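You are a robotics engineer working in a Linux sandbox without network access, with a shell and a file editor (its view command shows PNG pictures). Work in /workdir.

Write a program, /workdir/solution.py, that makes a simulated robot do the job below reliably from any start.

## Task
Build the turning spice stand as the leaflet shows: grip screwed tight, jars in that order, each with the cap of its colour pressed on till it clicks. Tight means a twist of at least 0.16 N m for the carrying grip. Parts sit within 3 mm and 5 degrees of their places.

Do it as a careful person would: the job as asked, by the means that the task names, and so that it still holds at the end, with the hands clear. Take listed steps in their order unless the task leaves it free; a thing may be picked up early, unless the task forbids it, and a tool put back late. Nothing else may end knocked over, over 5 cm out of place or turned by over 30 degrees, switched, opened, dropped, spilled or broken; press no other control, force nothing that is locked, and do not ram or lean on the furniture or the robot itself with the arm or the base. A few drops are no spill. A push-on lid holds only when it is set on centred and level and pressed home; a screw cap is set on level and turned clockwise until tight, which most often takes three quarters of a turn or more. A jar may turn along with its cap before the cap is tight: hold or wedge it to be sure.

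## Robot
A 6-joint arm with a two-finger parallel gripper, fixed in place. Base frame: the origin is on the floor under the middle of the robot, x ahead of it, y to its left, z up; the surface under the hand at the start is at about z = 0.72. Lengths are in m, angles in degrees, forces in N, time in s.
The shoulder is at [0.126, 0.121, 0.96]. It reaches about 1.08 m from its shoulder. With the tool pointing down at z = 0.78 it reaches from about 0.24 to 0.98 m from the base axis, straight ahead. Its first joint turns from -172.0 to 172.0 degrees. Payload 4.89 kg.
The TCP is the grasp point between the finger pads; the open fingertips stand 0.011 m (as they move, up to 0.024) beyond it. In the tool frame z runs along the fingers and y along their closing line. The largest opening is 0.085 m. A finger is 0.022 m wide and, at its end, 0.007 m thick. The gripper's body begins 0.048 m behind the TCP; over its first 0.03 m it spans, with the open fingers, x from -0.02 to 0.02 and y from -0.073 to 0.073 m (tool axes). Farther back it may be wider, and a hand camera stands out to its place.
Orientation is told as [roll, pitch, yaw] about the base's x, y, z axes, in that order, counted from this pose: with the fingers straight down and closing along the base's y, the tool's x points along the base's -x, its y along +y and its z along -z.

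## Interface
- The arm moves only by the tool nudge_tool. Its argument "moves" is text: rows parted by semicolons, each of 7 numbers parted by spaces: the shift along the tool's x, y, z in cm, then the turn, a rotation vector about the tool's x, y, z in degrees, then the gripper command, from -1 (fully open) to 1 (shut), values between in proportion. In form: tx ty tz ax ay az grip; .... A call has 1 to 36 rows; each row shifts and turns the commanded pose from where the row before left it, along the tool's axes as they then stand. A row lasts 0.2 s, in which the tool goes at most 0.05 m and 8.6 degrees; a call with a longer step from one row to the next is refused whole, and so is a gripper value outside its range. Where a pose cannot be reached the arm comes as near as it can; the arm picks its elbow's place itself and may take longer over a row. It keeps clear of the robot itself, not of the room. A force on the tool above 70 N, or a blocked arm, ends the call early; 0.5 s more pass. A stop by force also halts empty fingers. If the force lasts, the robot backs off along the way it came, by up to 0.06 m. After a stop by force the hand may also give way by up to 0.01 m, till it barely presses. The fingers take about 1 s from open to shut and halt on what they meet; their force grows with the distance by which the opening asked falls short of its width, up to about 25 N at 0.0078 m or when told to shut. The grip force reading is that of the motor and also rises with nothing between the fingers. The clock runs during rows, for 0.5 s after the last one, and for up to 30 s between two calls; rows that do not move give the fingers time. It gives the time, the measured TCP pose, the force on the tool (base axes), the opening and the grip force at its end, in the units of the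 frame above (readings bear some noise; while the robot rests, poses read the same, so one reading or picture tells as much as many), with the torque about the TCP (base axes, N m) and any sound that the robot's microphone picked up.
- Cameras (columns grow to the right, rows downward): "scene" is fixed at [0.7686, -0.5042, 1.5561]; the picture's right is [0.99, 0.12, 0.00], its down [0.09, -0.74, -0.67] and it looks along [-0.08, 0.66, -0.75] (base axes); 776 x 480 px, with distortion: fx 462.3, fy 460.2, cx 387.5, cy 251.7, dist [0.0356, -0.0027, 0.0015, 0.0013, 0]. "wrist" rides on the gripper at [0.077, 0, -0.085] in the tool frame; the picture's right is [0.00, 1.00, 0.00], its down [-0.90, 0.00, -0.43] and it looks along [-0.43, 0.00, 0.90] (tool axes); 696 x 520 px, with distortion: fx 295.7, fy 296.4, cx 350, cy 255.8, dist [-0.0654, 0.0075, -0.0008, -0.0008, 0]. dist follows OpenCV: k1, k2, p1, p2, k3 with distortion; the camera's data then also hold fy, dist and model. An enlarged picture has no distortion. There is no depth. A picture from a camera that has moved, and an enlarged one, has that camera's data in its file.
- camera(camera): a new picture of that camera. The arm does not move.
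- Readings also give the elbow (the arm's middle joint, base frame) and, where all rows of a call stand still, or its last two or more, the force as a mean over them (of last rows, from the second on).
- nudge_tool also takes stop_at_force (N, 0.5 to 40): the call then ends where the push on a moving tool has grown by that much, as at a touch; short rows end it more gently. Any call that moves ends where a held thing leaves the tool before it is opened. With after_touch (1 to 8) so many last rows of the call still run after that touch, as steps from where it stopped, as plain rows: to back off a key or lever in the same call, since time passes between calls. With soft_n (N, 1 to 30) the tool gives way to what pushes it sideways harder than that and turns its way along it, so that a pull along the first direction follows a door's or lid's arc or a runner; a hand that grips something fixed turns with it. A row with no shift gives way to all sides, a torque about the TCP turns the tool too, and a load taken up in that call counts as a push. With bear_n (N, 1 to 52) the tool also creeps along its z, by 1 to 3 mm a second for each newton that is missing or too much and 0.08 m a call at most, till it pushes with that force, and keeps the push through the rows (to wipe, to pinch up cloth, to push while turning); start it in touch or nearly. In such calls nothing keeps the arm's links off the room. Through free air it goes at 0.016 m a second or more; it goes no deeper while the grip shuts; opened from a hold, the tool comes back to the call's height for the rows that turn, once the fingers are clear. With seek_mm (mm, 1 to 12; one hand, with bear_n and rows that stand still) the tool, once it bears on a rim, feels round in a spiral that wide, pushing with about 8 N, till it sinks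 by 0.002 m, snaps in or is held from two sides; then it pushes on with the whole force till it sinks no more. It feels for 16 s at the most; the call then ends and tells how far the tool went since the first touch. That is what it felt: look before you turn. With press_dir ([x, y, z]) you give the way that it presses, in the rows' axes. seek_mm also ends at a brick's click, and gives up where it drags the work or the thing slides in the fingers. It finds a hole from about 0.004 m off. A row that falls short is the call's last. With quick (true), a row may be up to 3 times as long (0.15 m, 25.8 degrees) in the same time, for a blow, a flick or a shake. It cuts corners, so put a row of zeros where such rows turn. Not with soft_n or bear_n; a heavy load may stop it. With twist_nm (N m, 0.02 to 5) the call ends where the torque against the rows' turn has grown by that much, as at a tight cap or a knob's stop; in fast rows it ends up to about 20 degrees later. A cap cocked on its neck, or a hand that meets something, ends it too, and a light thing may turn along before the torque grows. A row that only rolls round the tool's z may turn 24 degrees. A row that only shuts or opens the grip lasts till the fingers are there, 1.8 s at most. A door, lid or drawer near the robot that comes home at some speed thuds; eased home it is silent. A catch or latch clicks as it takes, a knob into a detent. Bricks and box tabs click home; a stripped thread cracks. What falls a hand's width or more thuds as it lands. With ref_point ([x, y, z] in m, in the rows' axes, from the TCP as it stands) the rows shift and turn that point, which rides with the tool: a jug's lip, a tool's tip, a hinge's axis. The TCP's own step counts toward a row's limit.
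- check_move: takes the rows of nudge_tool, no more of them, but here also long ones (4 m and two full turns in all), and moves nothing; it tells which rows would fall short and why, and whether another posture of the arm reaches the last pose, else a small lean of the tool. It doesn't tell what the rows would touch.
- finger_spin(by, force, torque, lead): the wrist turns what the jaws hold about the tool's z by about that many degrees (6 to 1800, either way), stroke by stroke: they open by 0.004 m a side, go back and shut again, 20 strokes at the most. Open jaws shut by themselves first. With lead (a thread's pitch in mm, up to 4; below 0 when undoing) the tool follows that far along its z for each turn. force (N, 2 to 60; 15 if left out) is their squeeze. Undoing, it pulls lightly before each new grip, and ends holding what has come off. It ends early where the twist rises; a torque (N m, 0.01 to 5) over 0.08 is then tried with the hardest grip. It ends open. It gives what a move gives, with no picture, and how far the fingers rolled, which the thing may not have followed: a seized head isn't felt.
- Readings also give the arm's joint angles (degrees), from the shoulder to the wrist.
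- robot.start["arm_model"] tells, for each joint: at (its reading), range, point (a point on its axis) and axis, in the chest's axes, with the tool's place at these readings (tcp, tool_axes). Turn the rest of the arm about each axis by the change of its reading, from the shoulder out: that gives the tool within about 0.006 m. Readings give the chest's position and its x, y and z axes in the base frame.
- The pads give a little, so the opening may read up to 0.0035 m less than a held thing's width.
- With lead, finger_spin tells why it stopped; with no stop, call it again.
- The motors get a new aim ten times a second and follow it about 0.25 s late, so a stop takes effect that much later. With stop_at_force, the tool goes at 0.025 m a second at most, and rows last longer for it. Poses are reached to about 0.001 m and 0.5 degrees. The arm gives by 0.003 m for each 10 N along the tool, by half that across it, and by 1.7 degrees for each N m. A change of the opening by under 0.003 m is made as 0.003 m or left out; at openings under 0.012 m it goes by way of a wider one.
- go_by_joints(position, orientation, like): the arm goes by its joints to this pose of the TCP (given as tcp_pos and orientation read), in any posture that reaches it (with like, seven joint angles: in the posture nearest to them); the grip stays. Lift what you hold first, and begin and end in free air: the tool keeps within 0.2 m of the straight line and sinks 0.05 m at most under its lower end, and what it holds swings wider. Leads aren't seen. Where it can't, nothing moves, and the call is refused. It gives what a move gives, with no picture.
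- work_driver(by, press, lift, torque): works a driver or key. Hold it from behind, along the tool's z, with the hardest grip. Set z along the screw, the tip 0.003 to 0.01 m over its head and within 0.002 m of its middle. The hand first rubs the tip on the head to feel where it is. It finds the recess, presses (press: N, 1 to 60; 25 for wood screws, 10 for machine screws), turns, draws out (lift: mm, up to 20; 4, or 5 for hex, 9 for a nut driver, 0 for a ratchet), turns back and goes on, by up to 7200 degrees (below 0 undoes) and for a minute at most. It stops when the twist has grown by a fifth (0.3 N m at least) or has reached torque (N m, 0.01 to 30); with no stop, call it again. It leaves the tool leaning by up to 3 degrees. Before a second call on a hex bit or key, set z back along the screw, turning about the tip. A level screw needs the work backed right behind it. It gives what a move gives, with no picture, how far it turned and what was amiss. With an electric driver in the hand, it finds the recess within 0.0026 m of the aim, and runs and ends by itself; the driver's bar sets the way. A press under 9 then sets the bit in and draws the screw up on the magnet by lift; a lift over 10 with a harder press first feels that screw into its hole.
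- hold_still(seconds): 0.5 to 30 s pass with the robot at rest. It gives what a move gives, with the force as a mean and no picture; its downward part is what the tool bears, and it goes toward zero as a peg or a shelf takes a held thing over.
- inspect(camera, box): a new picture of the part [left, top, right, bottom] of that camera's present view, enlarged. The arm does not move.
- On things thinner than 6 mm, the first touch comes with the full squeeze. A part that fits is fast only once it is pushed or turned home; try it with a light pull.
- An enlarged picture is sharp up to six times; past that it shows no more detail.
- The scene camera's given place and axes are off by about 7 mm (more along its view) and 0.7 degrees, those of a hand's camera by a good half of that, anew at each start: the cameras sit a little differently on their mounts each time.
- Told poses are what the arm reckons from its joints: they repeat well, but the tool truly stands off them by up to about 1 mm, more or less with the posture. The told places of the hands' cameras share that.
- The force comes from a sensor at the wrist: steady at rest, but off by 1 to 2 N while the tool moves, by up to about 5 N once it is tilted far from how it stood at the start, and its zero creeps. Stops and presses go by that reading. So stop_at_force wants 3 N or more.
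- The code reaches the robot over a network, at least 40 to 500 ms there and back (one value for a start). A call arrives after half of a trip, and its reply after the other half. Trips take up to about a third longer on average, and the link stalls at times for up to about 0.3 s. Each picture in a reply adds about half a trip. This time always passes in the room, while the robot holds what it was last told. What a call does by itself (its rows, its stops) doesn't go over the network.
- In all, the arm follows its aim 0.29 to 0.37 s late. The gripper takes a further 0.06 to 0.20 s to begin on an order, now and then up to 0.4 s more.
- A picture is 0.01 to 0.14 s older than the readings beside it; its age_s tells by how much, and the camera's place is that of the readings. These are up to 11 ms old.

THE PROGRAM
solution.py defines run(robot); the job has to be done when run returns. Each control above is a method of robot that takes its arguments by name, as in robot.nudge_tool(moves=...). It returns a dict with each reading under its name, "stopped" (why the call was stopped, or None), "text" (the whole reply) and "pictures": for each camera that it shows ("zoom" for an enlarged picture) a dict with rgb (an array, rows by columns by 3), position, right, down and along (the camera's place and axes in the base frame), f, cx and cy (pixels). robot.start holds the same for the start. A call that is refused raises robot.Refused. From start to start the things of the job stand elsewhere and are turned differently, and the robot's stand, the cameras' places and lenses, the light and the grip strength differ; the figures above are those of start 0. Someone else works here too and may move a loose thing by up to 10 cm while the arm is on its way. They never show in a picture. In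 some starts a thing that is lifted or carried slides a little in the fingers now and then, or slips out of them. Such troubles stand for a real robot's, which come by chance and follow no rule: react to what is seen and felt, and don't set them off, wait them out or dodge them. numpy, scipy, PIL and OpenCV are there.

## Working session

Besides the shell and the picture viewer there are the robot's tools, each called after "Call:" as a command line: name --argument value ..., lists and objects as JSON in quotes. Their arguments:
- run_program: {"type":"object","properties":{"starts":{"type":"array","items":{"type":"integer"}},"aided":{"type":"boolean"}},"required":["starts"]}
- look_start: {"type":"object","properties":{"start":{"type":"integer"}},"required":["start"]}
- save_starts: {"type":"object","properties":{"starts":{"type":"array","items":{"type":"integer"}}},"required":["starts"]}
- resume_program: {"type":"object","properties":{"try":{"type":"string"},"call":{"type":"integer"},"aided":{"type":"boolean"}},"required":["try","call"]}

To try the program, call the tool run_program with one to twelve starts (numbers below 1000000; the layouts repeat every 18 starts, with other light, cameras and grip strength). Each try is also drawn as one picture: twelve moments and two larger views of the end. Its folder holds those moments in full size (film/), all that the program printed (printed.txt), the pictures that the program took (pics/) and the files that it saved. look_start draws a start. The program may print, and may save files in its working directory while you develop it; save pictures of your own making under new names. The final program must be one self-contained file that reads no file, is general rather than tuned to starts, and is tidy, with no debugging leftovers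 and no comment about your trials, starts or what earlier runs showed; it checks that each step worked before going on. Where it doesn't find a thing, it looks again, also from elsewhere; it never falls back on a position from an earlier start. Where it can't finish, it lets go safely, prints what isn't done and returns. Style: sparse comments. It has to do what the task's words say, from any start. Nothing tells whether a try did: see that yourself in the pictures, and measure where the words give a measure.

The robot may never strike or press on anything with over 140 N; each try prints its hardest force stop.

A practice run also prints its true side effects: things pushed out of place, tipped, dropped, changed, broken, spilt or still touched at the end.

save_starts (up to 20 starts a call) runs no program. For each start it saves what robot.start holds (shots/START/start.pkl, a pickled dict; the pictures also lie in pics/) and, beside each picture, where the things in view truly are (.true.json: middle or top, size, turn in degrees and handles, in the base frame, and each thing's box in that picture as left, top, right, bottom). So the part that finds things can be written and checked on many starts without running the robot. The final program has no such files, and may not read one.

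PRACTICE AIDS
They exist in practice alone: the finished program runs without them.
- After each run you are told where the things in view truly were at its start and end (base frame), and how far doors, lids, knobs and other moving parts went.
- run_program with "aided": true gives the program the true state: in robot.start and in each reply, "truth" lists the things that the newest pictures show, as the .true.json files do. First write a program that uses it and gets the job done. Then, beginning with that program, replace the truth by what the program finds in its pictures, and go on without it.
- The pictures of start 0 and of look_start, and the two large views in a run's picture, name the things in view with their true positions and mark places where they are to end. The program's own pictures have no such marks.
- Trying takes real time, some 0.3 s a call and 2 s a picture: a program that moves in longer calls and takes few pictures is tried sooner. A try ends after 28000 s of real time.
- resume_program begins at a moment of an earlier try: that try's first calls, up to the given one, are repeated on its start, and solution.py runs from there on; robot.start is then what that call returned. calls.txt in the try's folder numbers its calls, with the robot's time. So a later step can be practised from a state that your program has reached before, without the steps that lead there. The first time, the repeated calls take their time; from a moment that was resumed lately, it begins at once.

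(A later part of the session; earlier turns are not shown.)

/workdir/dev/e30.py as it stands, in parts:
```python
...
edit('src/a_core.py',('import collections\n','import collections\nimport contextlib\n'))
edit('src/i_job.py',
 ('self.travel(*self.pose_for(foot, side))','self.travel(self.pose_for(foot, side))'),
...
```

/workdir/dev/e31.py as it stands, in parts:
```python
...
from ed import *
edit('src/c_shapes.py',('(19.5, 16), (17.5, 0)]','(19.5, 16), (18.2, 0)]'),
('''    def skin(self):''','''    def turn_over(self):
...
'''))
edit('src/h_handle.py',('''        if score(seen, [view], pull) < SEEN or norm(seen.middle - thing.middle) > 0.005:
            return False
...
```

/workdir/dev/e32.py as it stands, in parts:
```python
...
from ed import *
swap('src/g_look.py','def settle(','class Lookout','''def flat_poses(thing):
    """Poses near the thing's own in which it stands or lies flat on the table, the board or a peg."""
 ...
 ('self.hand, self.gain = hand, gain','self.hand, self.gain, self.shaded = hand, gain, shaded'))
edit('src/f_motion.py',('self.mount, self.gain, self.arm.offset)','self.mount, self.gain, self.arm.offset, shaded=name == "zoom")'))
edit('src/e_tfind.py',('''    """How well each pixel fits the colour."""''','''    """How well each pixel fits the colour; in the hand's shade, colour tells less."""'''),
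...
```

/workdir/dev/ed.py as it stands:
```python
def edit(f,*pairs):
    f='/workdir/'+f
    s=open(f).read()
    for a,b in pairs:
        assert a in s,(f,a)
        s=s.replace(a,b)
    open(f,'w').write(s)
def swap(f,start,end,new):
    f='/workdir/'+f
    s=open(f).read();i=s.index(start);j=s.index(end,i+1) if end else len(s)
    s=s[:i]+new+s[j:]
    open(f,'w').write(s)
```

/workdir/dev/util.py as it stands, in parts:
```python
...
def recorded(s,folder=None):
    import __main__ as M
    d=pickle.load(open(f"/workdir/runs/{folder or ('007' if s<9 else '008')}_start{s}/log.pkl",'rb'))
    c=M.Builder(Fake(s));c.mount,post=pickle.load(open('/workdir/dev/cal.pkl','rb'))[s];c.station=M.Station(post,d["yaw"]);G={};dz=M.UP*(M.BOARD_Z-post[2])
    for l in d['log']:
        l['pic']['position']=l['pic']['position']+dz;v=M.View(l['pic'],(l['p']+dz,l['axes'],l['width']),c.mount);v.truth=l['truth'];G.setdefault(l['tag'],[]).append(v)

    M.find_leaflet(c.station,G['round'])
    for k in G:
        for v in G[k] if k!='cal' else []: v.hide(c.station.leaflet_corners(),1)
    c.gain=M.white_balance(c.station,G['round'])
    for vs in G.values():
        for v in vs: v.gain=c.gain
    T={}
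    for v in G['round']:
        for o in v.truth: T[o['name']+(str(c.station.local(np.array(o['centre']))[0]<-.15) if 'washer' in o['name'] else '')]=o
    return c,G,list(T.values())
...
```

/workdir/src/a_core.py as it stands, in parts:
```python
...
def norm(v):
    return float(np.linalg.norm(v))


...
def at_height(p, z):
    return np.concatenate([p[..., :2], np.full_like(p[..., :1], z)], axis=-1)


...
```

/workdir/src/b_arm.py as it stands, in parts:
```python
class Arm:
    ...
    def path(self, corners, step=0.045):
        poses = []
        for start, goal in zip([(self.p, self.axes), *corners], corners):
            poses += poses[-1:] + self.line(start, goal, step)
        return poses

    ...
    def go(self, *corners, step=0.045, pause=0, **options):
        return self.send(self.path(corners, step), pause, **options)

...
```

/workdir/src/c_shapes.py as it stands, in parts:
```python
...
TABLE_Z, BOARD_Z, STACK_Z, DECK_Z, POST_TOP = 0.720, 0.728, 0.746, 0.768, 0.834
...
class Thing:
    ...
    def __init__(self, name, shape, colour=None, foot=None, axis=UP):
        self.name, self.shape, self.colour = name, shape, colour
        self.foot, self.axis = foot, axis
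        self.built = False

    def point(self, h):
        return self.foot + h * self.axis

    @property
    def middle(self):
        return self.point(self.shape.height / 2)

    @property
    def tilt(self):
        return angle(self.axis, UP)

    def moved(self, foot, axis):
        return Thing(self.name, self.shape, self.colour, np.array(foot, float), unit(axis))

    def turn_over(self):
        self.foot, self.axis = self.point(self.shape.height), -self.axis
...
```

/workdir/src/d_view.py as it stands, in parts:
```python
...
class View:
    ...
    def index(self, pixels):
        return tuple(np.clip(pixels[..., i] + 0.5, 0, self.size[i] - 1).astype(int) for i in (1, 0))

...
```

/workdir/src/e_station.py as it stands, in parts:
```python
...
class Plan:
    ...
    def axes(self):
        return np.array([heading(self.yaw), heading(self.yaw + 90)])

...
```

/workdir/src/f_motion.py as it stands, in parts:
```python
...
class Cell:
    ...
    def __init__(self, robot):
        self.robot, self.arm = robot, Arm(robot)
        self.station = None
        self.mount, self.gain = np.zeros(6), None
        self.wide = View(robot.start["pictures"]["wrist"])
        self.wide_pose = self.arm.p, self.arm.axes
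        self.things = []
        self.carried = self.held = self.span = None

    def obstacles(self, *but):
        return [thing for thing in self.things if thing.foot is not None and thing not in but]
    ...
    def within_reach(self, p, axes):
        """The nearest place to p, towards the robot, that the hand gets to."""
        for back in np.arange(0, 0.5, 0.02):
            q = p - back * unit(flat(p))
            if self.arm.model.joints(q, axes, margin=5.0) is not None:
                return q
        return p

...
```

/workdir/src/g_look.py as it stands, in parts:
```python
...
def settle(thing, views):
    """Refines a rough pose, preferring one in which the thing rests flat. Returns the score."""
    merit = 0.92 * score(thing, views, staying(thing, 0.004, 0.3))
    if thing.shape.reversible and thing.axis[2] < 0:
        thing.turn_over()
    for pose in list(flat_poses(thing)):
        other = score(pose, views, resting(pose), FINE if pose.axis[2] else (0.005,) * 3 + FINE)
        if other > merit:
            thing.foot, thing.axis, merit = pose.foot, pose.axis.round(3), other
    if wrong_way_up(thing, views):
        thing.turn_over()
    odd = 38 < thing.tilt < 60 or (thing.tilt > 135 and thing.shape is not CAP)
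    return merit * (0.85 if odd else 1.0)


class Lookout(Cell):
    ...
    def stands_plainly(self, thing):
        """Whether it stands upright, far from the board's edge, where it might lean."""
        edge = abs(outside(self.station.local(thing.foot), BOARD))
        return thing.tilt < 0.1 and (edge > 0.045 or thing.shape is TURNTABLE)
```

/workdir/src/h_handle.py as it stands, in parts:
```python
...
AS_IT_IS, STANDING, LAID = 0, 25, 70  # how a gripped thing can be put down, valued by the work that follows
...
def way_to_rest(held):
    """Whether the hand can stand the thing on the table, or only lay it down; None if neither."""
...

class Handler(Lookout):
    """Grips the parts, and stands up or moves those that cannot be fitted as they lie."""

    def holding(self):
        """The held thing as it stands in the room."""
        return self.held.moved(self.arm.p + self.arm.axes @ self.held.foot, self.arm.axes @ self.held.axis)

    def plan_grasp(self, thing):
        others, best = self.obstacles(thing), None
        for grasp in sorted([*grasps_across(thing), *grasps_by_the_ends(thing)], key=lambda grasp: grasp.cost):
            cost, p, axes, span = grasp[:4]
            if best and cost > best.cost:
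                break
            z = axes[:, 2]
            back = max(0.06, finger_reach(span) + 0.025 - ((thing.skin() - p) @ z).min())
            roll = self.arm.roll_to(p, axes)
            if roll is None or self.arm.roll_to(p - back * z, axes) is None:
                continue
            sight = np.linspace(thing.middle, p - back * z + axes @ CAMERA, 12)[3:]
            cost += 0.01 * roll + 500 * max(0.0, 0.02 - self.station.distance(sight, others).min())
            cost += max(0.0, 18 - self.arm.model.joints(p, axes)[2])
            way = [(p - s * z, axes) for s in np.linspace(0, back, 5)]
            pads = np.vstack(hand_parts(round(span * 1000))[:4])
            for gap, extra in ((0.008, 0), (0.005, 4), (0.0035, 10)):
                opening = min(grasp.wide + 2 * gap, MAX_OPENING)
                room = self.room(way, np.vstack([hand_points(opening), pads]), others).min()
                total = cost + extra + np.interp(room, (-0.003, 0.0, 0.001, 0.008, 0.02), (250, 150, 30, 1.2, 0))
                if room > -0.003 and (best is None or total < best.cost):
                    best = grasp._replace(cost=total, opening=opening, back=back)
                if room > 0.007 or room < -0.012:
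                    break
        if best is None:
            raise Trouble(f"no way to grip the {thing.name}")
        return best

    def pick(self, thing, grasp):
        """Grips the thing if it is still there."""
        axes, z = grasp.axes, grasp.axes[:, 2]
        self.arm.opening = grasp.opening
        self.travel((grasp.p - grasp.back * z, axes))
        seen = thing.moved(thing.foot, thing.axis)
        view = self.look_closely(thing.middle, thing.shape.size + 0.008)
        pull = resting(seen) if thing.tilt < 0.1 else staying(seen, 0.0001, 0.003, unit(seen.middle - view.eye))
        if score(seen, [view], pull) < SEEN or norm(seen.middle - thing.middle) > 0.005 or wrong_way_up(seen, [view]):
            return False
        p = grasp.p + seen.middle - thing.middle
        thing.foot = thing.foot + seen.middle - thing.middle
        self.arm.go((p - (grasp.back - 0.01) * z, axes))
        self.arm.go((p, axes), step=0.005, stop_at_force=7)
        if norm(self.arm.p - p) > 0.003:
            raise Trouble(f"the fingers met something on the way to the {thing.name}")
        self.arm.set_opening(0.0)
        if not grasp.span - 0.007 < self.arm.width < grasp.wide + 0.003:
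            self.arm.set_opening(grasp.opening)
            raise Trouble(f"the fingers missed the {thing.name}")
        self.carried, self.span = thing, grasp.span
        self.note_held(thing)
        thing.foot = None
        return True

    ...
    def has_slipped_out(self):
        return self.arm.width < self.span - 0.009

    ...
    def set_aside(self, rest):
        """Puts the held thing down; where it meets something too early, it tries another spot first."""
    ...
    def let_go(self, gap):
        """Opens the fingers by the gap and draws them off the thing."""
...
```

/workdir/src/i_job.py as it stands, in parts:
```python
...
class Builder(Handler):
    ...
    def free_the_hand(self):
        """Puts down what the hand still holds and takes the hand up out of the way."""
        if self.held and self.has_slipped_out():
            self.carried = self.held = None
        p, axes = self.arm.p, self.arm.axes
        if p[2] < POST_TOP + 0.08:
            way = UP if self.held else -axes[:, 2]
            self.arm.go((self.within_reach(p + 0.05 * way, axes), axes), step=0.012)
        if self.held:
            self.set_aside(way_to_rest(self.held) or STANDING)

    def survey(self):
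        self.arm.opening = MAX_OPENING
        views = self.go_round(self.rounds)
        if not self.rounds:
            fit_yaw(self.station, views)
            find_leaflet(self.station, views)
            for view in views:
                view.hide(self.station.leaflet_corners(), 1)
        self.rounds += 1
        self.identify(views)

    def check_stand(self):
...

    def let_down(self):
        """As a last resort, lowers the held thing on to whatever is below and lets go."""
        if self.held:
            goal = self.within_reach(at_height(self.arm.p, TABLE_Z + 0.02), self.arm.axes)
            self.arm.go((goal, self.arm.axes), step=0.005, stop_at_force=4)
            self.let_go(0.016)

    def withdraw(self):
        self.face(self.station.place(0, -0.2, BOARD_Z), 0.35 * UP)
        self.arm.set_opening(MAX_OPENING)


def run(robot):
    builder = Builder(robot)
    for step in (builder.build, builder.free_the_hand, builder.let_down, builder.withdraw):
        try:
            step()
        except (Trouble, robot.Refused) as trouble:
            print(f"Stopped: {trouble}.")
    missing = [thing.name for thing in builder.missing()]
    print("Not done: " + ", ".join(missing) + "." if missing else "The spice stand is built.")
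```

```bash
cd /workdir; cat > dev/e33.py <<'E'
import sys,re;sys.path.insert(0,'/workdir/dev')
from ed import *
edit('src/g_look.py',('pose.axis.round(3)','pose.axis'),('return thing.tilt < 0.1 and','return thing.upright and'))
edit('src/c_shapes.py',('''    def moved(self''','''    @property
    def upright(self):
        return self.tilt < 0.15

    def moved(self'''))
edit('src/f_motion.py',('''        self.carried = self.held = self.span = None
''','''        self.carried = self.held = self.span = None
        self.failed_grasps = []
'''))
edit('src/h_handle.py',('if thing.tilt < 0.1 else','if thing.upright else'),
('''            way = [(p - s * z, axes) for s in np.linspace(0, back, 5)]
''','''            cost += 30 * sum(alike(grasp, other) for other in self.failed_grasps)
            way = [(p - s * z, axes) for s in np.linspace(0, back, 5)]
'''),
('''        axes, z = grasp.axes, grasp.axes[:, 2]
        self.arm.opening = grasp.opening
''','''        axes, z = grasp.axes, grasp.axes[:, 2]
        self.failed_grasps.append(grasp)
        self.arm.opening = grasp.opening
'''),
('''        self.carried, self.span = thing, grasp.span
''','''        self.carried, self.span, self.failed_grasps = thing, grasp.span, []
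'''),
('''class Handler(''','''def alike(a, b):
    _, y, z = (a.axes * b.axes).sum(axis=0)
    return norm(a.p - b.p) < 0.015 and abs(y) > 0.85 and z > 0.97


class Handler('''))
edit('src/i_job.py',('''        if self.held:
            self.set_aside(way_to_rest(self.held) or STANDING)

    def survey''','''        try:
            if self.held:
                self.set_aside(way_to_rest(self.held) or STANDING)
        except Trouble:
            self.let_down()

    def let_down(self):
        """As a last resort, lowers the held thing on to whatever is below and lets go."""
        if not self.has_slipped_out():
            goal = self.within_reach(at_height(self.arm.p, TABLE_Z + 0.02), self.arm.axes)
            self.arm.go((goal, self.arm.axes), step=0.005, stop_at_force=4)
        self.let_go(0.016)

    def survey'''),
('builder.free_the_hand, builder.let_down, ','builder.free_the_hand, '))
s=open('src/i_job.py').read();i=s.rindex('    def let_down');j=s.index('    def withdraw');open('src/i_job.py','w').write(s[:i]+s[j:])
E
python3 dev/e33.py; cat dev/t13.py | head -30; timeout 570 bash dev/par.sh dev/t13.py
```

```text
from util import *;load()
import sys,time
for s in map(int,sys.argv[1:]):
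    c,G,TR=recorded(s);t0=time.time();c.identify(G['round']);line=[]
    for t in c.things:
        key='bearing washer' if t.shape is WASHER else t.name.replace(' cap',' jar cap')
        tr=[o for o in TR if o['name']==key]
        if t.foot is None: line.append(t.name+' MISSING');continue
        if tr:
            d,o=min((norm(t.middle-o['centre'])*1000,o['tilt']) for o in tr)
            if d>3 or abs(t.tilt-o)>5: line.append(f'{t.name} {o} {d:.1f}mm {t.tilt-o:.0f}')
        elif t.tilt>.1: line.append(f'({t.name} tilt {t.tilt:.0f} edge {outside(c.station.local(t.middle),BOARD)*1000:.0f})')
    pickle.dump([(t.foot,t.axis) for t in c.things],open(f'dev/found{s}.pkl','wb'))
    print(s,f'{time.time()-t0:.0f}s','; '.join(line),flush=True)
0 43s 
1 44s 
2 41s (yellow cap tilt 15 edge 17); red cap 20 1.6mm 6
3 41s (orange cap tilt 23 edge 4)
4 38s (blue cap tilt 16 edge 5)
5 42s 
6 37s 
7 39s toothpick jar 0 3.2mm 2; (green cap tilt 14 edge 20)
8 36s ginger jar 13 4.3mm -7
9 41s salt jar 13 4.1mm -8; (green cap tilt 21 edge 4)
10 45s (blue cap tilt 17 edge 9)
11 40s 
12 44s curry jar 0 2.0mm 5
13 40s 
14 39s (blue cap tilt 23 edge -3)
15 40s brass collar 0 1.4mm 7; (orange cap tilt 21 edge 5)
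16 38s carrying grip 97 3.2mm -7; (orange cap tilt 8 edge 16)
17 41s (blue cap tilt 14 edge 4)
```

```bash
cd /workdir && ls && cp -r src bak/src4 && cat dev/build.sh && bash dev/build.sh dev/trace.py && wc -l solution.py src/*.py && cat dev/trace.py
```

```text
bak
dev
pics
runs
shots
solution.py
src
start0
#!/bin/bash
# usage: build.sh [experiment file]
cd /workdir; cat src/*.py $@ > solution.py; python3 -c "import ast;ast.parse(open('solution.py').read())"
  1902 solution.py
   148 src/a_core.py
    85 src/b_arm.py
    37 src/b_hand.py
   124 src/c_shapes.py
   156 src/d_view.py
   173 src/e_station.py
   153 src/e_tfind.py
   145 src/f_motion.py
   197 src/g_look.py
   259 src/h_handle.py
   365 src/i_job.py
  3744 total


import time as _time, pickle as _pickle
_S={'n':0,'t':0,'truth':[],'b':None,'log':[]}
_print=print;_F=open('trace.txt','w')
def _P(*a): _print(f"[{_S['n']} {_S['t']:.0f}]",*a,flush=True,file=_F)
def print(s):
    _P(s)
    if not s.startswith('#'): _print(_S['n'],s[:150])
def _mm(v): return (np.asarray(v)*1000).round(1).tolist()
def _true(t):
    key='bearing washer' if t.shape is WASHER else t.name.replace(' cap',' jar cap')
    tr=[o for o in _S['truth'] if o['name']==key]
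    if not tr or t.foot is None: return ''
    o=min(tr,key=lambda o:norm(t.middle-o['centre']))
    return f"err{_mm(t.middle-o['centre'])} tilt {t.tilt:.0f}/{o['tilt']}"
class _Robot:
    def __init__(s,r): s.r=r;s.start=r.start;s.Refused=r.Refused
    def __getattr__(s,name):
        def call(**k):
            r=getattr(s.r,name)(**k);_S['n']+=1;_S['t']=r.get('time',_S['t'])
            if r.get('truth') and name in('camera','inspect'): _S['truth']=r['truth']
            extra=[l for l in r['text'].split('\n') if l.startswith(('heard','stopped','fingers','strokes')) or 'seek' in l or 'felt' in l or 'short' in l]
            if name in('camera','inspect'):
                b=_S['b'];_S['log'].append(dict(n=_S['n'],kind=name,p=b.arm.p,axes=b.arm.axes,width=b.arm.width,offset=b.arm.offset,truth=r.get('truth'),pic={k:v for k,v in list(r['pictures'].values())[0].items() if k!='rgb'},
                  held=b.held and (b.held.name,b.held.foot,b.held.axis)))
            elif extra or 'bear_n' in k: _P('   ',name,{a:b for a,b in k.items() if a!='moves'},r.get('ft_force'),'z',r['tcp_pos'][2],' | '.join(l[:(60 if 'changed by' in l else 200)] for l in extra))
            return r
        return call
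def _wrap(cls,name,show):
    f=getattr(cls,name)
    def g(self,*a,**k):
        r=f(self,*a,**k);_P(name,show(self,r,*a,**k));return r
    setattr(cls,name,g)
_score=score
def score(thing,views,pull,reaches=FINE):
    _S['score']=r=_score(thing,views,pull,reaches);_S['last']=thing;_S.setdefault('scores',[]).append(round(r,2));return r
def _sc(n=1): return f"score {_S.get('scores',[])[-n:]}"
_wrap(Builder,'find_base',lambda s,r:(_mm(s.station.base.foot),_mm(s.arm.offset),_mm(s.mount)))
_wrap(Builder,'survey',lambda s,r:(round(s.station.yaw,1),_mm(s.station.local(s.station.leaflet.origin)),[f'{t.name} {_mm(s.station.local(t.middle))} t{t.tilt:.0f}' if t.foot is not None else t.name+' MISSING' for t in s.things if not t.built]))
_wrap(Builder,'look_for',lambda s,r,t,rad:(t.name,rad,r,_mm(s.station.local(t.middle)),round(t.tilt),_true(t)))
_wrap(Builder,'plan_grasp',lambda s,g,t:f'{t.name} cost {g.cost:.0f} rest {g.rest} tool {angle(g.axes[:,2],-UP):.0f} span {g.span} open {g.opening:.3f}')
_wrap(Builder,'pick',lambda s,r,t,g:(t.name,r,_sc(),_true(_S['last']),s.arm.width))
_wrap(Builder,'measure_held',lambda s,r:(_sc(2),_mm(s.held.foot),s.held.axis.round(3).tolist(),_true(s.holding())))
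_wrap(Builder,'aim_at',lambda s,r,t,h:(_sc(),_mm(r)))
_wrap(Builder,'lower',lambda s,r,*a,**k:(_mm(r),_mm(s.holding().foot-a[0])))
_wrap(Builder,'feel_in',lambda s,r:_mm(r))
_wrap(Builder,'seen_on_post',lambda s,r,t,*a:(t.name,r and _mm(r),_sc(),_true(_S['last'])))
_wrap(Builder,'shown_in_place',lambda s,r,t,v:(t.name,r,_sc(),_mm(_S['last'].foot-s.seat(t)),round(s.turned,1),_true(_S['last'])))
_wrap(Builder,'mark_built',lambda s,r,t:t.name) if 0 else None
_wrap(Builder,'fit',lambda s,r,t:'DONE '+t.name)
_wrap(Builder,'set_aside',lambda s,r,rest:rest)
_init=Builder.__init__
def _new(self,robot): _init(self,robot);_S['b']=self
Builder.__init__=_new
_run=run
def run(robot):
    try: _run(_Robot(robot))
    finally:
        b=_S['b'];_pickle.dump(dict(log=_S['log'],mount=b.mount,gain=b.gain,post=b.station.base.foot,yaw=b.station.yaw,leaflet=(b.station.leaflet.origin,b.station.leaflet.yaw),turned=b.turned),open('log.pkl','wb'))
```

```bash
cd /workdir && cat src/i_job.py src/h_handle.py
```

```text
# ---------------------------------------------------------------- the job

# Clockwise from above, as on the leaflet.
JARS = (("toothpick", "blue"), ("ginger", "orange"), ("thyme", "green"), ("curry", "yellow"),
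        ("chilli", "red"), ("pepper", "black"), ("salt", "white"))
STACK = (("lower washer", WASHER), ("ball ring", BALL_RING), ("upper washer", WASHER),
         ("turntable", TURNTABLE), ("brass collar", COLLAR))
PALM, ATTEMPTS = 0.049, 14
TORQUE, THREAD_PITCH = 0.25, 1.25


def heard_click(reply):
    return any(line.startswith("heard") and ("snap" in line or "click" in line) for line in reply["text"].split("\n"))


class Builder(Handler):
    """The steps of the leaflet, each with its check."""

    def __init__(self, robot):
        super().__init__(robot)
        self.stack = [Thing(name, shape) for name, shape in STACK]
        self.grip = Thing("carrying grip", GRIP)
        self.jars = [Thing(f"{name} jar", JAR, colour) for name, colour in JARS]
        self.caps = [Thing(f"{colour} cap", CAP, colour) for _, colour in JARS]
        self.things = [*self.stack, self.grip, *self.jars, *self.caps]
        self.turned = 0.0
        self.rounds = 0

    def on_post(self, z):
        return at_height(self.station.base.foot, z)

    def seat(self, thing):
        """Where the thing's foot belongs."""
        if thing in self.jars or thing in self.caps:
            index = [colour for _, colour in JARS].index(thing.colour)
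            z = DECK_Z + (CAP_SEAT if thing.shape is CAP else 0.0)
            return self.on_post(z) + PITCH * heading(self.turned - index * 360 / len(JARS))
        return self.on_post(STACK_Z + sum(part.shape.height for part in self.things[:self.things.index(thing)]))

    def mark_built(self, thing):
        thing.foot, thing.axis, thing.built = self.seat(thing), UP, True

    def best_side(self, foot, wanted, gap):
        """The heading for the camera, near the wanted one, that leaves the hand most room at this seat."""
        points, options = hand_points(self.held.shape.width + gap), []
        for change in range(-90, 91, 6):
            way = [self.pose_for(foot + rise * UP, wanted + change) for rise in (0.0, 0.03, 0.07, 0.11)]
            if all(self.arm.model.joints(*pose, margin=7.0) is not None for pose in way):
                room = self.room(way, points, self.obstacles()).min()
                options.append((min(room, 0.007) - 4e-5 * abs(change), wanted + change))
        if not options:
            raise Trouble(f"the place of the {self.held.name} is out of reach")
        return max(options)[1]

    def hover(self, foot, side):
        self.travel(self.pose_for(foot, side))
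        self.measure_held()
        if angle(self.held.axis, -UP) > 10:
            raise Trouble(f"the {self.held.name} has turned in the fingers")

    def lower(self, entry, depth, side, force=6):
        """Aims the held thing just over the entry and lowers it till it bears. Returns its foot's height."""
        self.arm.go(self.pose_for(entry + 0.012 * UP, side), step=0.012, pause=1)
        self.arm.go(self.pose_for(entry + 0.004 * UP, side), pause=1)
        self.check_hold()
        self.arm.go(self.pose_for(at_height(entry, depth), side), step=0.003, stop_at_force=force)
        self.check_hold()
        return self.holding().foot[2]

    def feel_in(self):
        self.arm.send([], 3, bear_n=8, seek_mm=4)
        self.check_hold()
        return self.holding().foot[2]

    def seen_on_post(self, thing, rises=(0.0,)):
        """How far over its seat the thing sits on the post, or None if it is not seen there."""
        seat = self.seat(thing)
        offset = (0.19 + thing.shape.radius) * unit(UP + 0.75 * heading(self.station.yaw - 90))
        views = [self.look_from(seat + UP * thing.shape.height / 2, offset)]

        def round_post(t):
            return [keep_at(t, way, seat @ way, 0.0002) for way in self.station.axes] + keep_upright(t, 0.02)

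        poses = [thing.moved(seat + rise * UP, UP) for rise in rises]
        merit, seen = max(((score(pose, views, round_post), pose) for pose in poses), key=lambda entry: entry[0])
        return seen.foot[2] - seat[2] if merit > SEEN and seen.tilt < 5 else None

    def is_home(self, thing):
        """Looks whether the thing sits in its place."""
        if thing.shape in (JAR, CAP):
            thing.built = True
            views = self.look_at_stand()
            thing.built = False
            return self.shown_in_place(thing, views)
        rise = self.seen_on_post(thing)
        return rise is not None and abs(rise) < 0.0025

    def shown_in_place(self, thing, views):
        seen = thing.moved(self.seat(thing), UP)
        return score(seen, views, resting(seen)) > SEEN and norm(seen.foot - self.seat(thing)) < 0.004

    def clear_the_post(self):
        """Moves away what would be under the turntable."""
        for thing in self.obstacles():
            near = np.linalg.norm(self.station.local(thing.skin()), axis=1).min() < TURNTABLE.radius + 0.012
            if near and not thing.built and thing.shape is not TURNTABLE:
                self.fetch(thing, any_way=True)
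                self.set_aside(way_to_rest(self.held) or STANDING)

    def thread(self, thing):
        """Puts a part of the stack over the post."""
        if thing.shape is TURNTABLE:
            self.clear_the_post()
        self.fetch(thing)
        top, seat = self.on_post(POST_TOP), self.seat(thing)
        side = self.best_side(top, self.station.yaw - 90, 0.012)
        self.hover(top + 0.016 * UP, side)
        depth = max(seat[2] - 0.003, POST_TOP + 0.003 - PALM - self.held.foot[2])
        enough = max(depth, seat[2]) + 0.008
        if self.lower(top, depth, side) > enough and self.feel_in() > enough:
            raise Trouble(f"the {thing.name} did not go over the post")
        self.let_go(0.012)
        thing.foot, thing.axis = seat, UP
        self.arm.go((at_height(self.arm.p, max(self.arm.p[2], POST_TOP + 0.035)), self.arm.axes))
        if not self.is_home(thing):
            raise Trouble(f"the {thing.name} is not on its seat")

    def screw_on(self, grip):
        self.fetch(grip)
        top = self.on_post(POST_TOP)
        side = self.best_side(top, self.station.yaw - 90, 0.012)
        self.hover(top + 0.016 * UP, side)
        if self.lower(top, POST_TOP - 0.02, side, force=5) > POST_TOP - 0.006:
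            self.feel_in()
        self.tighten(grip)

    def spin(self, way):
        """Turns the grip until the twist rises or it comes off. Returns why that ended."""
        for _ in range(5):
            reply = self.robot.finger_spin(by=1800 * way, force=20, torque=TORQUE, lead=THREAD_PITCH * way)
            if self.arm.note(reply)["stopped"]:
                break
        return reply["stopped"] or ""

    def tighten(self, grip):
        tight = "twist" in self.spin(1)
        self.let_go(0.016)
        grip.foot, grip.axis = self.seat(grip), UP
        if not (tight and self.is_home(grip)):
            raise Trouble("the grip is not tight")

    def take_up_again(self, grip):
        """Goes on with a grip that stands on the post. Returns whether it does."""
        rise = self.seen_on_post(grip, np.arange(0, 0.02, 0.004))
        if rise is None:
            return False
        grip.foot, grip.axis = self.seat(grip) + rise * UP, UP
        if not self.pick(grip, self.plan_grasp(grip)):
            return False
        if rise > 0.0025:
            self.spin(-1)
            self.arm.set_opening(0.0)
            self.arm.go((self.arm.p + 0.03 * UP, self.arm.axes), step=0.003, stop_at_force=8)
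            side = bearing(self.arm.axes[:, 0])
            self.hover(self.on_post(POST_TOP + 0.016), side)
            self.lower(self.on_post(POST_TOP), POST_TOP - 0.02, side, force=5)
            self.feel_in()
        self.tighten(grip)
        return True

    def top_of_pocket(self, index):
        """What is seen from above at a pocket."""
        jar, cap = self.jars[index], self.caps[index]
        if jar.built:
            return (cap, DECK_Z + CAP_SEAT) if cap.built else (jar, DECK_Z)
        return Thing("pocket", POCKET), DECK_Z

    def find_pockets(self, views):
        """Sees how the turntable is turned."""
        for spread, step, slack in ((180, 1.0, 0.002), (1.5, 0.1, 0.0008)):
            turns, merit = self.turned + np.arange(-spread, spread, step), 0.0
            for index in range(len(JARS)):
                thing, z = self.top_of_pocket(index)
                middles = [self.on_post(z + thing.shape.height / 2) + PITCH * heading(side)
                           for side in turns - index * 360 / len(JARS)]
                merit = merit + likeness(thing, np.array(middles), np.tile(UP, (len(turns), 1)), views, slack)
            self.turned = turns[merit.argmax()]
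        for thing in self.jars + self.caps:
            if thing.built:
                self.mark_built(thing)

    def look_at_stand(self):
        views = [self.look_from(self.on_post(DECK_Z), 0.31 * UP)]
        self.find_pockets(views)
        return views

    def aim_at(self, target, height):
        """Looks past the held thing at its target. Returns the point at this height on the target's axis."""
        view = self.look_closely(target.middle, target.shape.size + 0.012)
        view.hide(self.holding().skin())
        expected = target.point(height)
        if score(target, [view], staying(target, 0.0002, 0.005), (0.005,) * 2 + FINE) < SEEN:
            raise Trouble("the turntable has turned")
        return at_height(target.point(height), expected[2])

    def set_jar(self, jar):
        if not any(other.built for other in self.jars):
            self.look_at_stand()
        self.fetch(jar)
        seat = self.seat(jar)
        side = self.best_side(seat, bearing(seat - self.station.base.foot), 0.008)
        self.hover(seat + 0.07 * UP, side)
        rim = self.aim_at(Thing("pocket", POCKET, foot=seat), POCKET.height)
        centre = self.on_post(rim[2])
        rim = (rim + centre + PITCH * unit(rim - centre)) / 2
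        if self.lower(rim, DECK_Z - 0.004, side, force=5) > DECK_Z + 0.004 and self.feel_in() > DECK_Z + 0.004:
            raise Trouble(f"the {jar.name} did not go into its pocket")
        self.let_go(0.008)
        if not self.is_home(jar):
            raise Trouble(f"the {jar.name} does not stand in its pocket")

    def press_cap(self, cap):
        self.fetch(cap)
        seat, jar = self.seat(cap), self.jars[self.caps.index(cap)]
        side = self.best_side(seat, bearing(seat - self.station.base.foot), 0.008)
        self.hover(jar.point(JAR.height + 0.07), side)
        lid = self.aim_at(jar.moved(jar.foot, UP), JAR.height)
        if self.lower(lid, seat[2] - 0.003, side, force=4) > lid[2] - 0.001:
            self.feel_in()
        clicked = heard_click(self.arm.reply) or heard_click(self.arm.send([], 6, bear_n=20))
        self.let_go(0.008)
        cap.foot, cap.axis = seat, UP
        if not (clicked or self.push_home(cap)):
            raise Trouble(f"the {cap.name} did not click")
        if not self.is_home(cap):
            raise Trouble(f"the {cap.name} is not on its jar")

    def push_home(self, cap):
        """Presses a cap that lies on its jar with the shut fingertips."""
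        seat = self.seat(cap)
        p = seat + UP * (CAP.height + finger_reach(0.0))
        sides = bearing(seat - self.station.base.foot) + np.array([0, 25, -25])
        axes = next(hanging(side) for side in sides if self.arm.roll_to(p, hanging(side)) is not None)
        self.travel((p + 0.03 * UP, axes))
        self.arm.set_opening(0.0)
        replies = [self.arm.go((p - 0.003 * UP, axes), step=0.003, stop_at_force=5), self.arm.send([], 8, bear_n=35)]
        self.arm.go((p + 0.03 * UP, axes), step=0.012)
        return any(heard_click(reply) for reply in replies)

    def free_the_hand(self):
        """Puts down what the hand still holds and takes the hand up out of the way."""
        if self.held and self.has_slipped_out():
            self.carried = self.held = None
        p, axes = self.arm.p, self.arm.axes
        if p[2] < POST_TOP + 0.08:
            way = UP if self.held else -axes[:, 2]
            self.arm.go((self.within_reach(p + 0.05 * way, axes), axes), step=0.012)
        try:
            if self.held:
                self.set_aside(way_to_rest(self.held) or STANDING)
        except Trouble:
            self.let_down()

    def let_down(self):
        """As a last resort, lowers the held thing on to whatever is below and lets go."""
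        if not self.has_slipped_out():
            goal = self.within_reach(at_height(self.arm.p, TABLE_Z + 0.02), self.arm.axes)
            self.arm.go((goal, self.arm.axes), step=0.005, stop_at_force=4)
        self.let_go(0.016)

    def survey(self):
        self.arm.opening = MAX_OPENING
        views = self.go_round(self.rounds)
        if not self.rounds:
            fit_yaw(self.station, views)
            find_leaflet(self.station, views)
            for view in views:
                view.hide(self.station.leaflet_corners(), 1)
        self.rounds += 1
        self.identify(views)

    def check_stand(self):
        """Caps and jars that two looks fail to show in their places count as loose again."""
        views = self.look_at_stand()
        for jar, cap in zip(self.jars, self.caps):
            for thing in (cap, jar):
                if thing.built and (self.shown_in_place(thing, views) or self.shown_from_beside(thing)):
                    break
                if thing.built:
                    thing.built, thing.foot = False, None

    def shown_from_beside(self, thing):
        seat = self.seat(thing)
        outward = unit(flat(seat - self.station.base.foot))
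        return self.shown_in_place(thing, [self.look_from(seat, 0.22 * unit(UP + 0.3 * outward))])

    def prefer_nearer_washer(self, thing):
        spare = self.stack[2]
        far = [np.inf if washer.foot is None else norm(washer.foot - self.seat(thing)) for washer in (thing, spare)]
        if far[1] < far[0]:
            thing.foot, thing.axis, spare.foot, spare.axis = spare.foot, spare.axis, thing.foot, thing.axis

    def finish_in_place(self, thing):
        """After a mishap the thing may sit in its place all the same. Returns whether it is now done."""
        if thing.shape is GRIP:
            return self.take_up_again(thing)
        if not self.is_home(thing):
            return False
        return thing.shape is not CAP or self.push_home(thing)

    def fit(self, thing):
        if thing.shape is WASHER:
            self.prefer_nearer_washer(thing)
        {GRIP: self.screw_on, JAR: self.set_jar, CAP: self.press_cap}.get(thing.shape, self.thread)(thing)

    def recover(self, thing):
        """Clears up after a mishap and looks afresh at what is where."""
        self.free_the_hand()
        if self.rounds and self.finish_in_place(thing):
            self.mark_built(thing)
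            return
< truncated lines 324-341 >
...                   self.recover(thing)
                else:
                    self.fit(thing)
                    self.mark_built(thing)
                in_doubt = False
                if not self.missing():
                    self.check_stand()
            except (Trouble, self.robot.Refused) as trouble:
                print(f"Trying again: {trouble}.")
                in_doubt = True

    def withdraw(self):
        self.face(self.station.place(0, -0.2, BOARD_Z), 0.35 * UP)
        self.arm.set_opening(MAX_OPENING)


def run(robot):
    builder = Builder(robot)
    for step in (builder.build, builder.free_the_hand, builder.withdraw):
        try:
            step()
        except (Trouble, robot.Refused) as trouble:
            print(f"Stopped: {trouble}.")
    missing = [thing.name for thing in builder.missing()]
    print("Not done: " + ", ".join(missing) + "." if missing else "The spice stand is built.")


# ---------------------------------------------------------------- picking up and putting down

# `span` is the width between the shut fingers, `wide` the width that the open ones have to pass.
Grasp = collections.namedtuple("Grasp", "cost p axes span wide rest opening back", defaults=(None, None))
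AS_IT_IS, STANDING, LAID = 0, 25, 70  # how a gripped thing can be put down, valued by the work that follows
SLANTS = (0, 12, 20, 28, 35, 40, 45, 50, 55, 62, 70, 80, 90, 100, 110, 118, 125, 130, 135, 140, 145)


def upward(held, rest):
    """The direction in the tool's frame that points up when the held thing stands or lies."""
    return unit(held.axis * held.axis[2] - UP) if rest == LAID else held.axis


def way_to_rest(held):
    """Whether the hand can stand the thing on the table, or only lay it down; None if neither."""
    points = hand_points(held.shape.width)
    for rest in (STANDING, LAID):
        up = upward(held, rest)
        heights = (points - held.middle) @ up + rest_height(held.shape, UP * (up @ held.axis))
        if angle(up, -UP) < 64 and (heights > np.where(points[:, 2] > 0, 0.0005, 0.004)).all():
            return rest
    return None


def grasps_across(thing):
    shape, (first, second) = thing.shape, across(thing.axis)
    for slant, sign, (rank, (height, depth)) in itertools.product(SLANTS, (1, -1), enumerate(shape.holds)):
        if (slant == 0 and sign < 0) or (depth > 0.01 and slant > 0):
            continue
        axis = np.array([-sign * np.sin(np.radians(slant)), 0, -np.cos(np.radians(slant))])
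        held = thing.moved(UP * (finger_reach(shape.width) - depth) - height * axis, axis)
        rest = way_to_rest(held) if slant else AS_IT_IS
        if rest is None or distance_to(held, hand_points(shape.width + 0.008)).min() < 0.002:
            continue
        for side in np.radians(np.arange(0, 360, 7.5)):
            axes = tool_axes(-thing.axis, sign * (np.cos(side) * first + np.sin(side) * second)) @ swing(axis, -UP)
            tilt = max(angle(axes[:, 2], -UP), angle(upward(held, rest), -UP))
            if tilt < 64:
                p = thing.foot - axes @ held.foot
                yield Grasp(rest + 0.3 * tilt + 4 * rank, p, axes, shape.width, shape.width, rest)


def grasps_by_the_ends(thing):
    """For a thing that lies too near a wall for a finger to get between."""
    if abs(thing.tilt - 90) > 25:
        return
    span, down, skin = thing.shape.height, unit(thing.axis * thing.axis[2] - UP), thing.skin() - thing.middle
    for lean, pitch, sign in itertools.product(range(-50, 51, 5), (0, 8, -8, 16, -16), (1, -1)):
        z = turn(thing.axis * np.radians(lean)) @ down
        axes = tool_axes(z, sign * np.cross(thing.axis, z)) @ turn([np.radians(pitch), 0, 0])
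        wide = np.ptp(skin @ axes[:, 1])
        for depth, aside in itertools.product((0.008, 0.004, 0.0), (0, 0.005, -0.005)):
            if wide < MAX_OPENING - 0.006:
                p = thing.middle + axes @ [aside, 0, depth - finger_reach(span)]
                cost = LAID + 30 + 0.2 * abs(lean) + abs(pitch) + 1000 * (abs(aside) - depth)
                yield Grasp(cost, p, axes, span, wide, LAID)


def alike(a, b):
    _, y, z = (a.axes * b.axes).sum(axis=0)
    return norm(a.p - b.p) < 0.015 and abs(y) > 0.85 and z > 0.97


class Handler(Lookout):
    """Grips the parts, and stands up or moves those that cannot be fitted as they lie."""

    def holding(self):
        """The held thing as it stands in the room."""
        return self.held.moved(self.arm.p + self.arm.axes @ self.held.foot, self.arm.axes @ self.held.axis)

    def plan_grasp(self, thing):
        others, best = self.obstacles(thing), None
        for grasp in sorted([*grasps_across(thing), *grasps_by_the_ends(thing)], key=lambda grasp: grasp.cost):
            cost, p, axes, span = grasp[:4]
            if best and cost > best.cost:
                break
            z = axes[:, 2]
            back = max(0.06, finger_reach(span) + 0.025 - ((thing.skin() - p) @ z).min())
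            roll = self.arm.roll_to(p, axes)
            if roll is None or self.arm.roll_to(p - back * z, axes) is None:
                continue
            sight = np.linspace(thing.middle, p - back * z + axes @ CAMERA, 12)[3:]
            cost += 0.01 * roll + 500 * max(0.0, 0.02 - self.station.distance(sight, others).min())
            cost += max(0.0, 18 - self.arm.model.joints(p, axes)[2])
            cost += 30 * sum(alike(grasp, other) for other in self.failed_grasps)
            way = [(p - s * z, axes) for s in np.linspace(0, back, 5)]
            pads = np.vstack(hand_parts(round(span * 1000))[:4])
            for gap, extra in ((0.008, 0), (0.005, 4), (0.0035, 10)):
                opening = min(grasp.wide + 2 * gap, MAX_OPENING)
                room = self.room(way, np.vstack([hand_points(opening), pads]), others).min()
                total = cost + extra + np.interp(room, (-0.003, 0.0, 0.001, 0.008, 0.02), (250, 150, 30, 1.2, 0))
                if room > -0.003 and (best is None or total < best.cost):
                    best = grasp._replace(cost=total, opening=opening, back=back)
                if room > 0.007 or room < -0.012:
                    break
        if best is None:
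            raise Trouble(f"no way to grip the {thing.name}")
        return best

    def pick(self, thing, grasp):
        """Grips the thing if it is still there."""
        axes, z = grasp.axes, grasp.axes[:, 2]
        self.failed_grasps.append(grasp)
        self.arm.opening = grasp.opening
        self.travel((grasp.p - grasp.back * z, axes))
        seen = thing.moved(thing.foot, thing.axis)
        view = self.look_closely(thing.middle, thing.shape.size + 0.008)
        pull = resting(seen) if thing.upright else staying(seen, 0.0001, 0.003, unit(seen.middle - view.eye))
        if score(seen, [view], pull) < SEEN or norm(seen.middle - thing.middle) > 0.005 or wrong_way_up(seen, [view]):
            return False
        p = grasp.p + seen.middle - thing.middle
        thing.foot = thing.foot + seen.middle - thing.middle
        self.arm.go((p - (grasp.back - 0.01) * z, axes))
        self.arm.go((p, axes), step=0.005, stop_at_force=7)
        if norm(self.arm.p - p) > 0.003:
            raise Trouble(f"the fingers met something on the way to the {thing.name}")
        self.arm.set_opening(0.0)
        if not grasp.span - 0.007 < self.arm.width < grasp.wide + 0.003:
            self.arm.set_opening(grasp.opening)
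            raise Trouble(f"the fingers missed the {thing.name}")
        self.carried, self.span, self.failed_grasps = thing, grasp.span, []
        self.note_held(thing)
        thing.foot = None
        return True

    def note_held(self, seen):
        """Keeps the thing's pose in the tool's frame; the pads centre it."""
        middle, axis = self.arm.axes.T @ (seen.middle - self.arm.p), self.arm.axes.T @ seen.axis
        axis = unit(axis * ([1, 0, 1] if self.span == seen.shape.width else [0, 1, 0]))
        self.held = seen.moved(middle * [1, 0, 1] - axis * seen.shape.height / 2, axis)

    def has_slipped_out(self):
        return self.arm.width < self.span - 0.009

    def check_hold(self):
        if self.has_slipped_out():
            raise Trouble(f"the {self.held.name} slipped out")

    def measure_held(self):
        """Sees how the thing sits in the fingers: as it was gripped, slid, or turned."""
        self.check_hold()
        (x, y, z), tied = self.arm.axes.T, self.holding()
        view = self.look_closely(tied.middle, tied.shape.size + 0.012)
        centre, sideways = self.arm.p @ y, np.cross(y, tied.axis)

        def guess(leans):
            grid = np.array(list(itertools.product(np.arange(-8, 8.1, 1.5), np.arange(-3, 16, 1.5), leans)))
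            middles = tied.middle + (grid[:, :1] * x + grid[:, 1:2] * z) / 1000
            axes = np.cos(np.radians(grid[:, 2:])) * tied.axis + np.sin(np.radians(grid[:, 2:])) * sideways
            best = (likeness(tied, middles, axes, [view], 0.0015) - np.abs(grid) @ (0.01, 0.005, 0.005)).argmax()
            return tied.moved(middles[best] - axes[best] * tied.shape.height / 2, axes[best])

        def rate(pose, slide, lean):
            depth, square = pose.middle @ z, np.cross(y, pose.axis)
            merit = score(pose, [view], lambda t: [keep_at(t, y, centre, 0.0002), keep_square(t, y, 0.002),
                                                   keep_at(t, z, depth, slide), keep_square(t, square, lean)])
            return merit, pose

        options = (rate(tied.moved(tied.foot, tied.axis), 0.00005, 0.0005), rate(guess([0]), 0.003, 0.003),
                   rate(guess(range(-24, 25, 4)), 0.003, 0.05))
        merit, seen = options[np.argmax(np.subtract([merit for merit, _ in options], (0, 0.07, 0.2)))]
        if merit < SEEN:
            raise Trouble(f"the {tied.name} is not to be seen in the fingers")
        self.note_held(seen)

    def pose_for(self, foot, side):
        """The pose that has the held thing upright on this spot, the camera towards the side."""
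        axes = hanging(side) @ swing(self.held.axis, -UP)
        return foot - axes @ self.held.foot, axes

    def resting_pose(self, spot, side, rest):
        up = upward(self.held, rest)
        axes = hanging(side) @ swing(up, -UP)
        middle = spot + UP * rest_height(self.held.shape, axes @ self.held.axis)
        return middle - axes @ self.held.middle, axes

    def plan_rest(self, rest, unknown=()):
        """A free, level spot for the held thing, and the side for the camera there."""
        shape, things, best = self.held.shape, [*self.obstacles(), *unknown], (np.inf, None, None)
        grid = itertools.product(np.arange(-0.45, 0.4, 0.03), (-0.23, -0.2, -0.17, -0.06, -0.03, 0, 0.03, 0.06, 0.09))
        spots = np.array([self.station.place(x, y, BOARD_Z if y > BOARD[2] else TABLE_Z) for x, y in grid])
        edge = np.abs(outside(self.station.local(spots), BOARD)) - shape.size
        space = np.min([distance_to(thing, at_height(spots, thing.middle[2]))
                        for thing in things + self.station.pegs()], axis=0) - shape.size
        space = np.minimum(space, np.linalg.norm(self.station.local(spots), axis=1) - 0.125 - shape.size)
        costs = (np.linalg.norm(spots - self.arm.p, axis=1) + 8 * np.maximum(0.07 - space, 0)
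                 + 8 * np.maximum(0.02 - edge, 0) + 3 * np.maximum(np.linalg.norm(spots[:, :2], axis=1) - 0.85, 0))
        points = hand_points(min(self.span + 0.016, MAX_OPENING))
        for i in [i for i in np.argsort(costs) if space[i] > 0.005 and edge[i] > -0.03][:40]:
            for side in range(0, 360, 20) if costs[i] < best[0] else ():
                p, axes = self.resting_pose(spots[i], side, rest)
                way = [(p, axes), (p + 0.03 * UP, axes), (p - 0.06 * axes[:, 2], axes)]
                if rest == LAID:
                    regrip = tool_axes(-0.85 * axes @ self.held.axis - UP, UP)
                    way += [(spots[i] + 0.04 * UP - back * regrip[:, 2], regrip) for back in (0.0, 0.06)]
                rolls = [self.arm.roll_to(*pose) for pose in way]
                if None not in rolls:
                    room = self.room([(q + 0.006 * UP, axes) for q, _ in way], points, things).min()
                    cost = costs[i] + 0.0005 * rolls[0] + 30 * max(0.0, 0.02 - room)
                    if room > 0.004 and cost < best[0]:
                        best = cost, spots[i], side
        if best[1] is None:
            raise Trouble(f"no room to put the {self.held.name} down")
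        return best[1:]

    def set_aside(self, rest):
        """Puts the held thing down; where it meets something too early, it tries another spot first."""
        unknown = []
        while True:
            spot, side = self.plan_rest(rest, unknown)
            self.travel(self.resting_pose(spot + 0.035 * UP, side, rest))
            if self.span == self.held.shape.width:
                with contextlib.suppress(Trouble):
                    self.measure_held()
            self.check_hold()
            self.arm.go(self.resting_pose(spot + 0.015 * UP, side, rest), step=0.005, stop_at_force=4)
            if not self.arm.reply["stopped"]:
                self.arm.go(self.resting_pose(spot - 0.01 * UP, side, rest), step=0.002, stop_at_force=4)
            self.check_hold()
            put = self.holding()
            if unknown or put.middle[2] - rest_height(put.shape, put.axis) < spot[2] + 0.01:
                break
            unknown.append(Thing("something", JAR, foot=spot))
            self.arm.go((self.arm.p + 0.05 * UP, self.arm.axes))
        thing = self.let_go(0.016)
        if rest == STANDING:
            thing.foot, thing.axis = at_height(put.foot, spot[2]), UP

    def let_go(self, gap):
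        """Opens the fingers by the gap and draws them off the thing."""
        thing, put = self.carried, self.holding()
        thing.foot, thing.axis = put.foot, put.axis
        self.carried = self.held = None
        self.arm.set_opening(min(self.span + gap, MAX_OPENING))
        p, axes = self.arm.p, self.arm.axes
        back = finger_reach(self.arm.width) + 0.012 - ((thing.skin() - p) @ axes[:, 2]).min()
        self.arm.go((p - max(back, 0.02) * axes[:, 2], axes), step=0.012)
        return thing

    def fetch(self, thing, any_way=False):
        """Gets the thing into the hand, upright along the fingers unless any way will do."""
        if thing.foot is None:
            raise Trouble(f"the {thing.name} has not been found")
        known = self.stands_plainly(thing)
        for _ in range(7):
            if not known:
                self.locate(thing)
            grasp = self.plan_grasp(thing)
            if not self.pick(thing, grasp):
                self.locate(thing, moved=known)
                known = True
            elif grasp.rest == AS_IT_IS or any_way:
                return
            else:
                self.set_aside(grasp.rest)
                known = grasp.rest == STANDING
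        raise Trouble(f"the {thing.name} could not be taken up")
```

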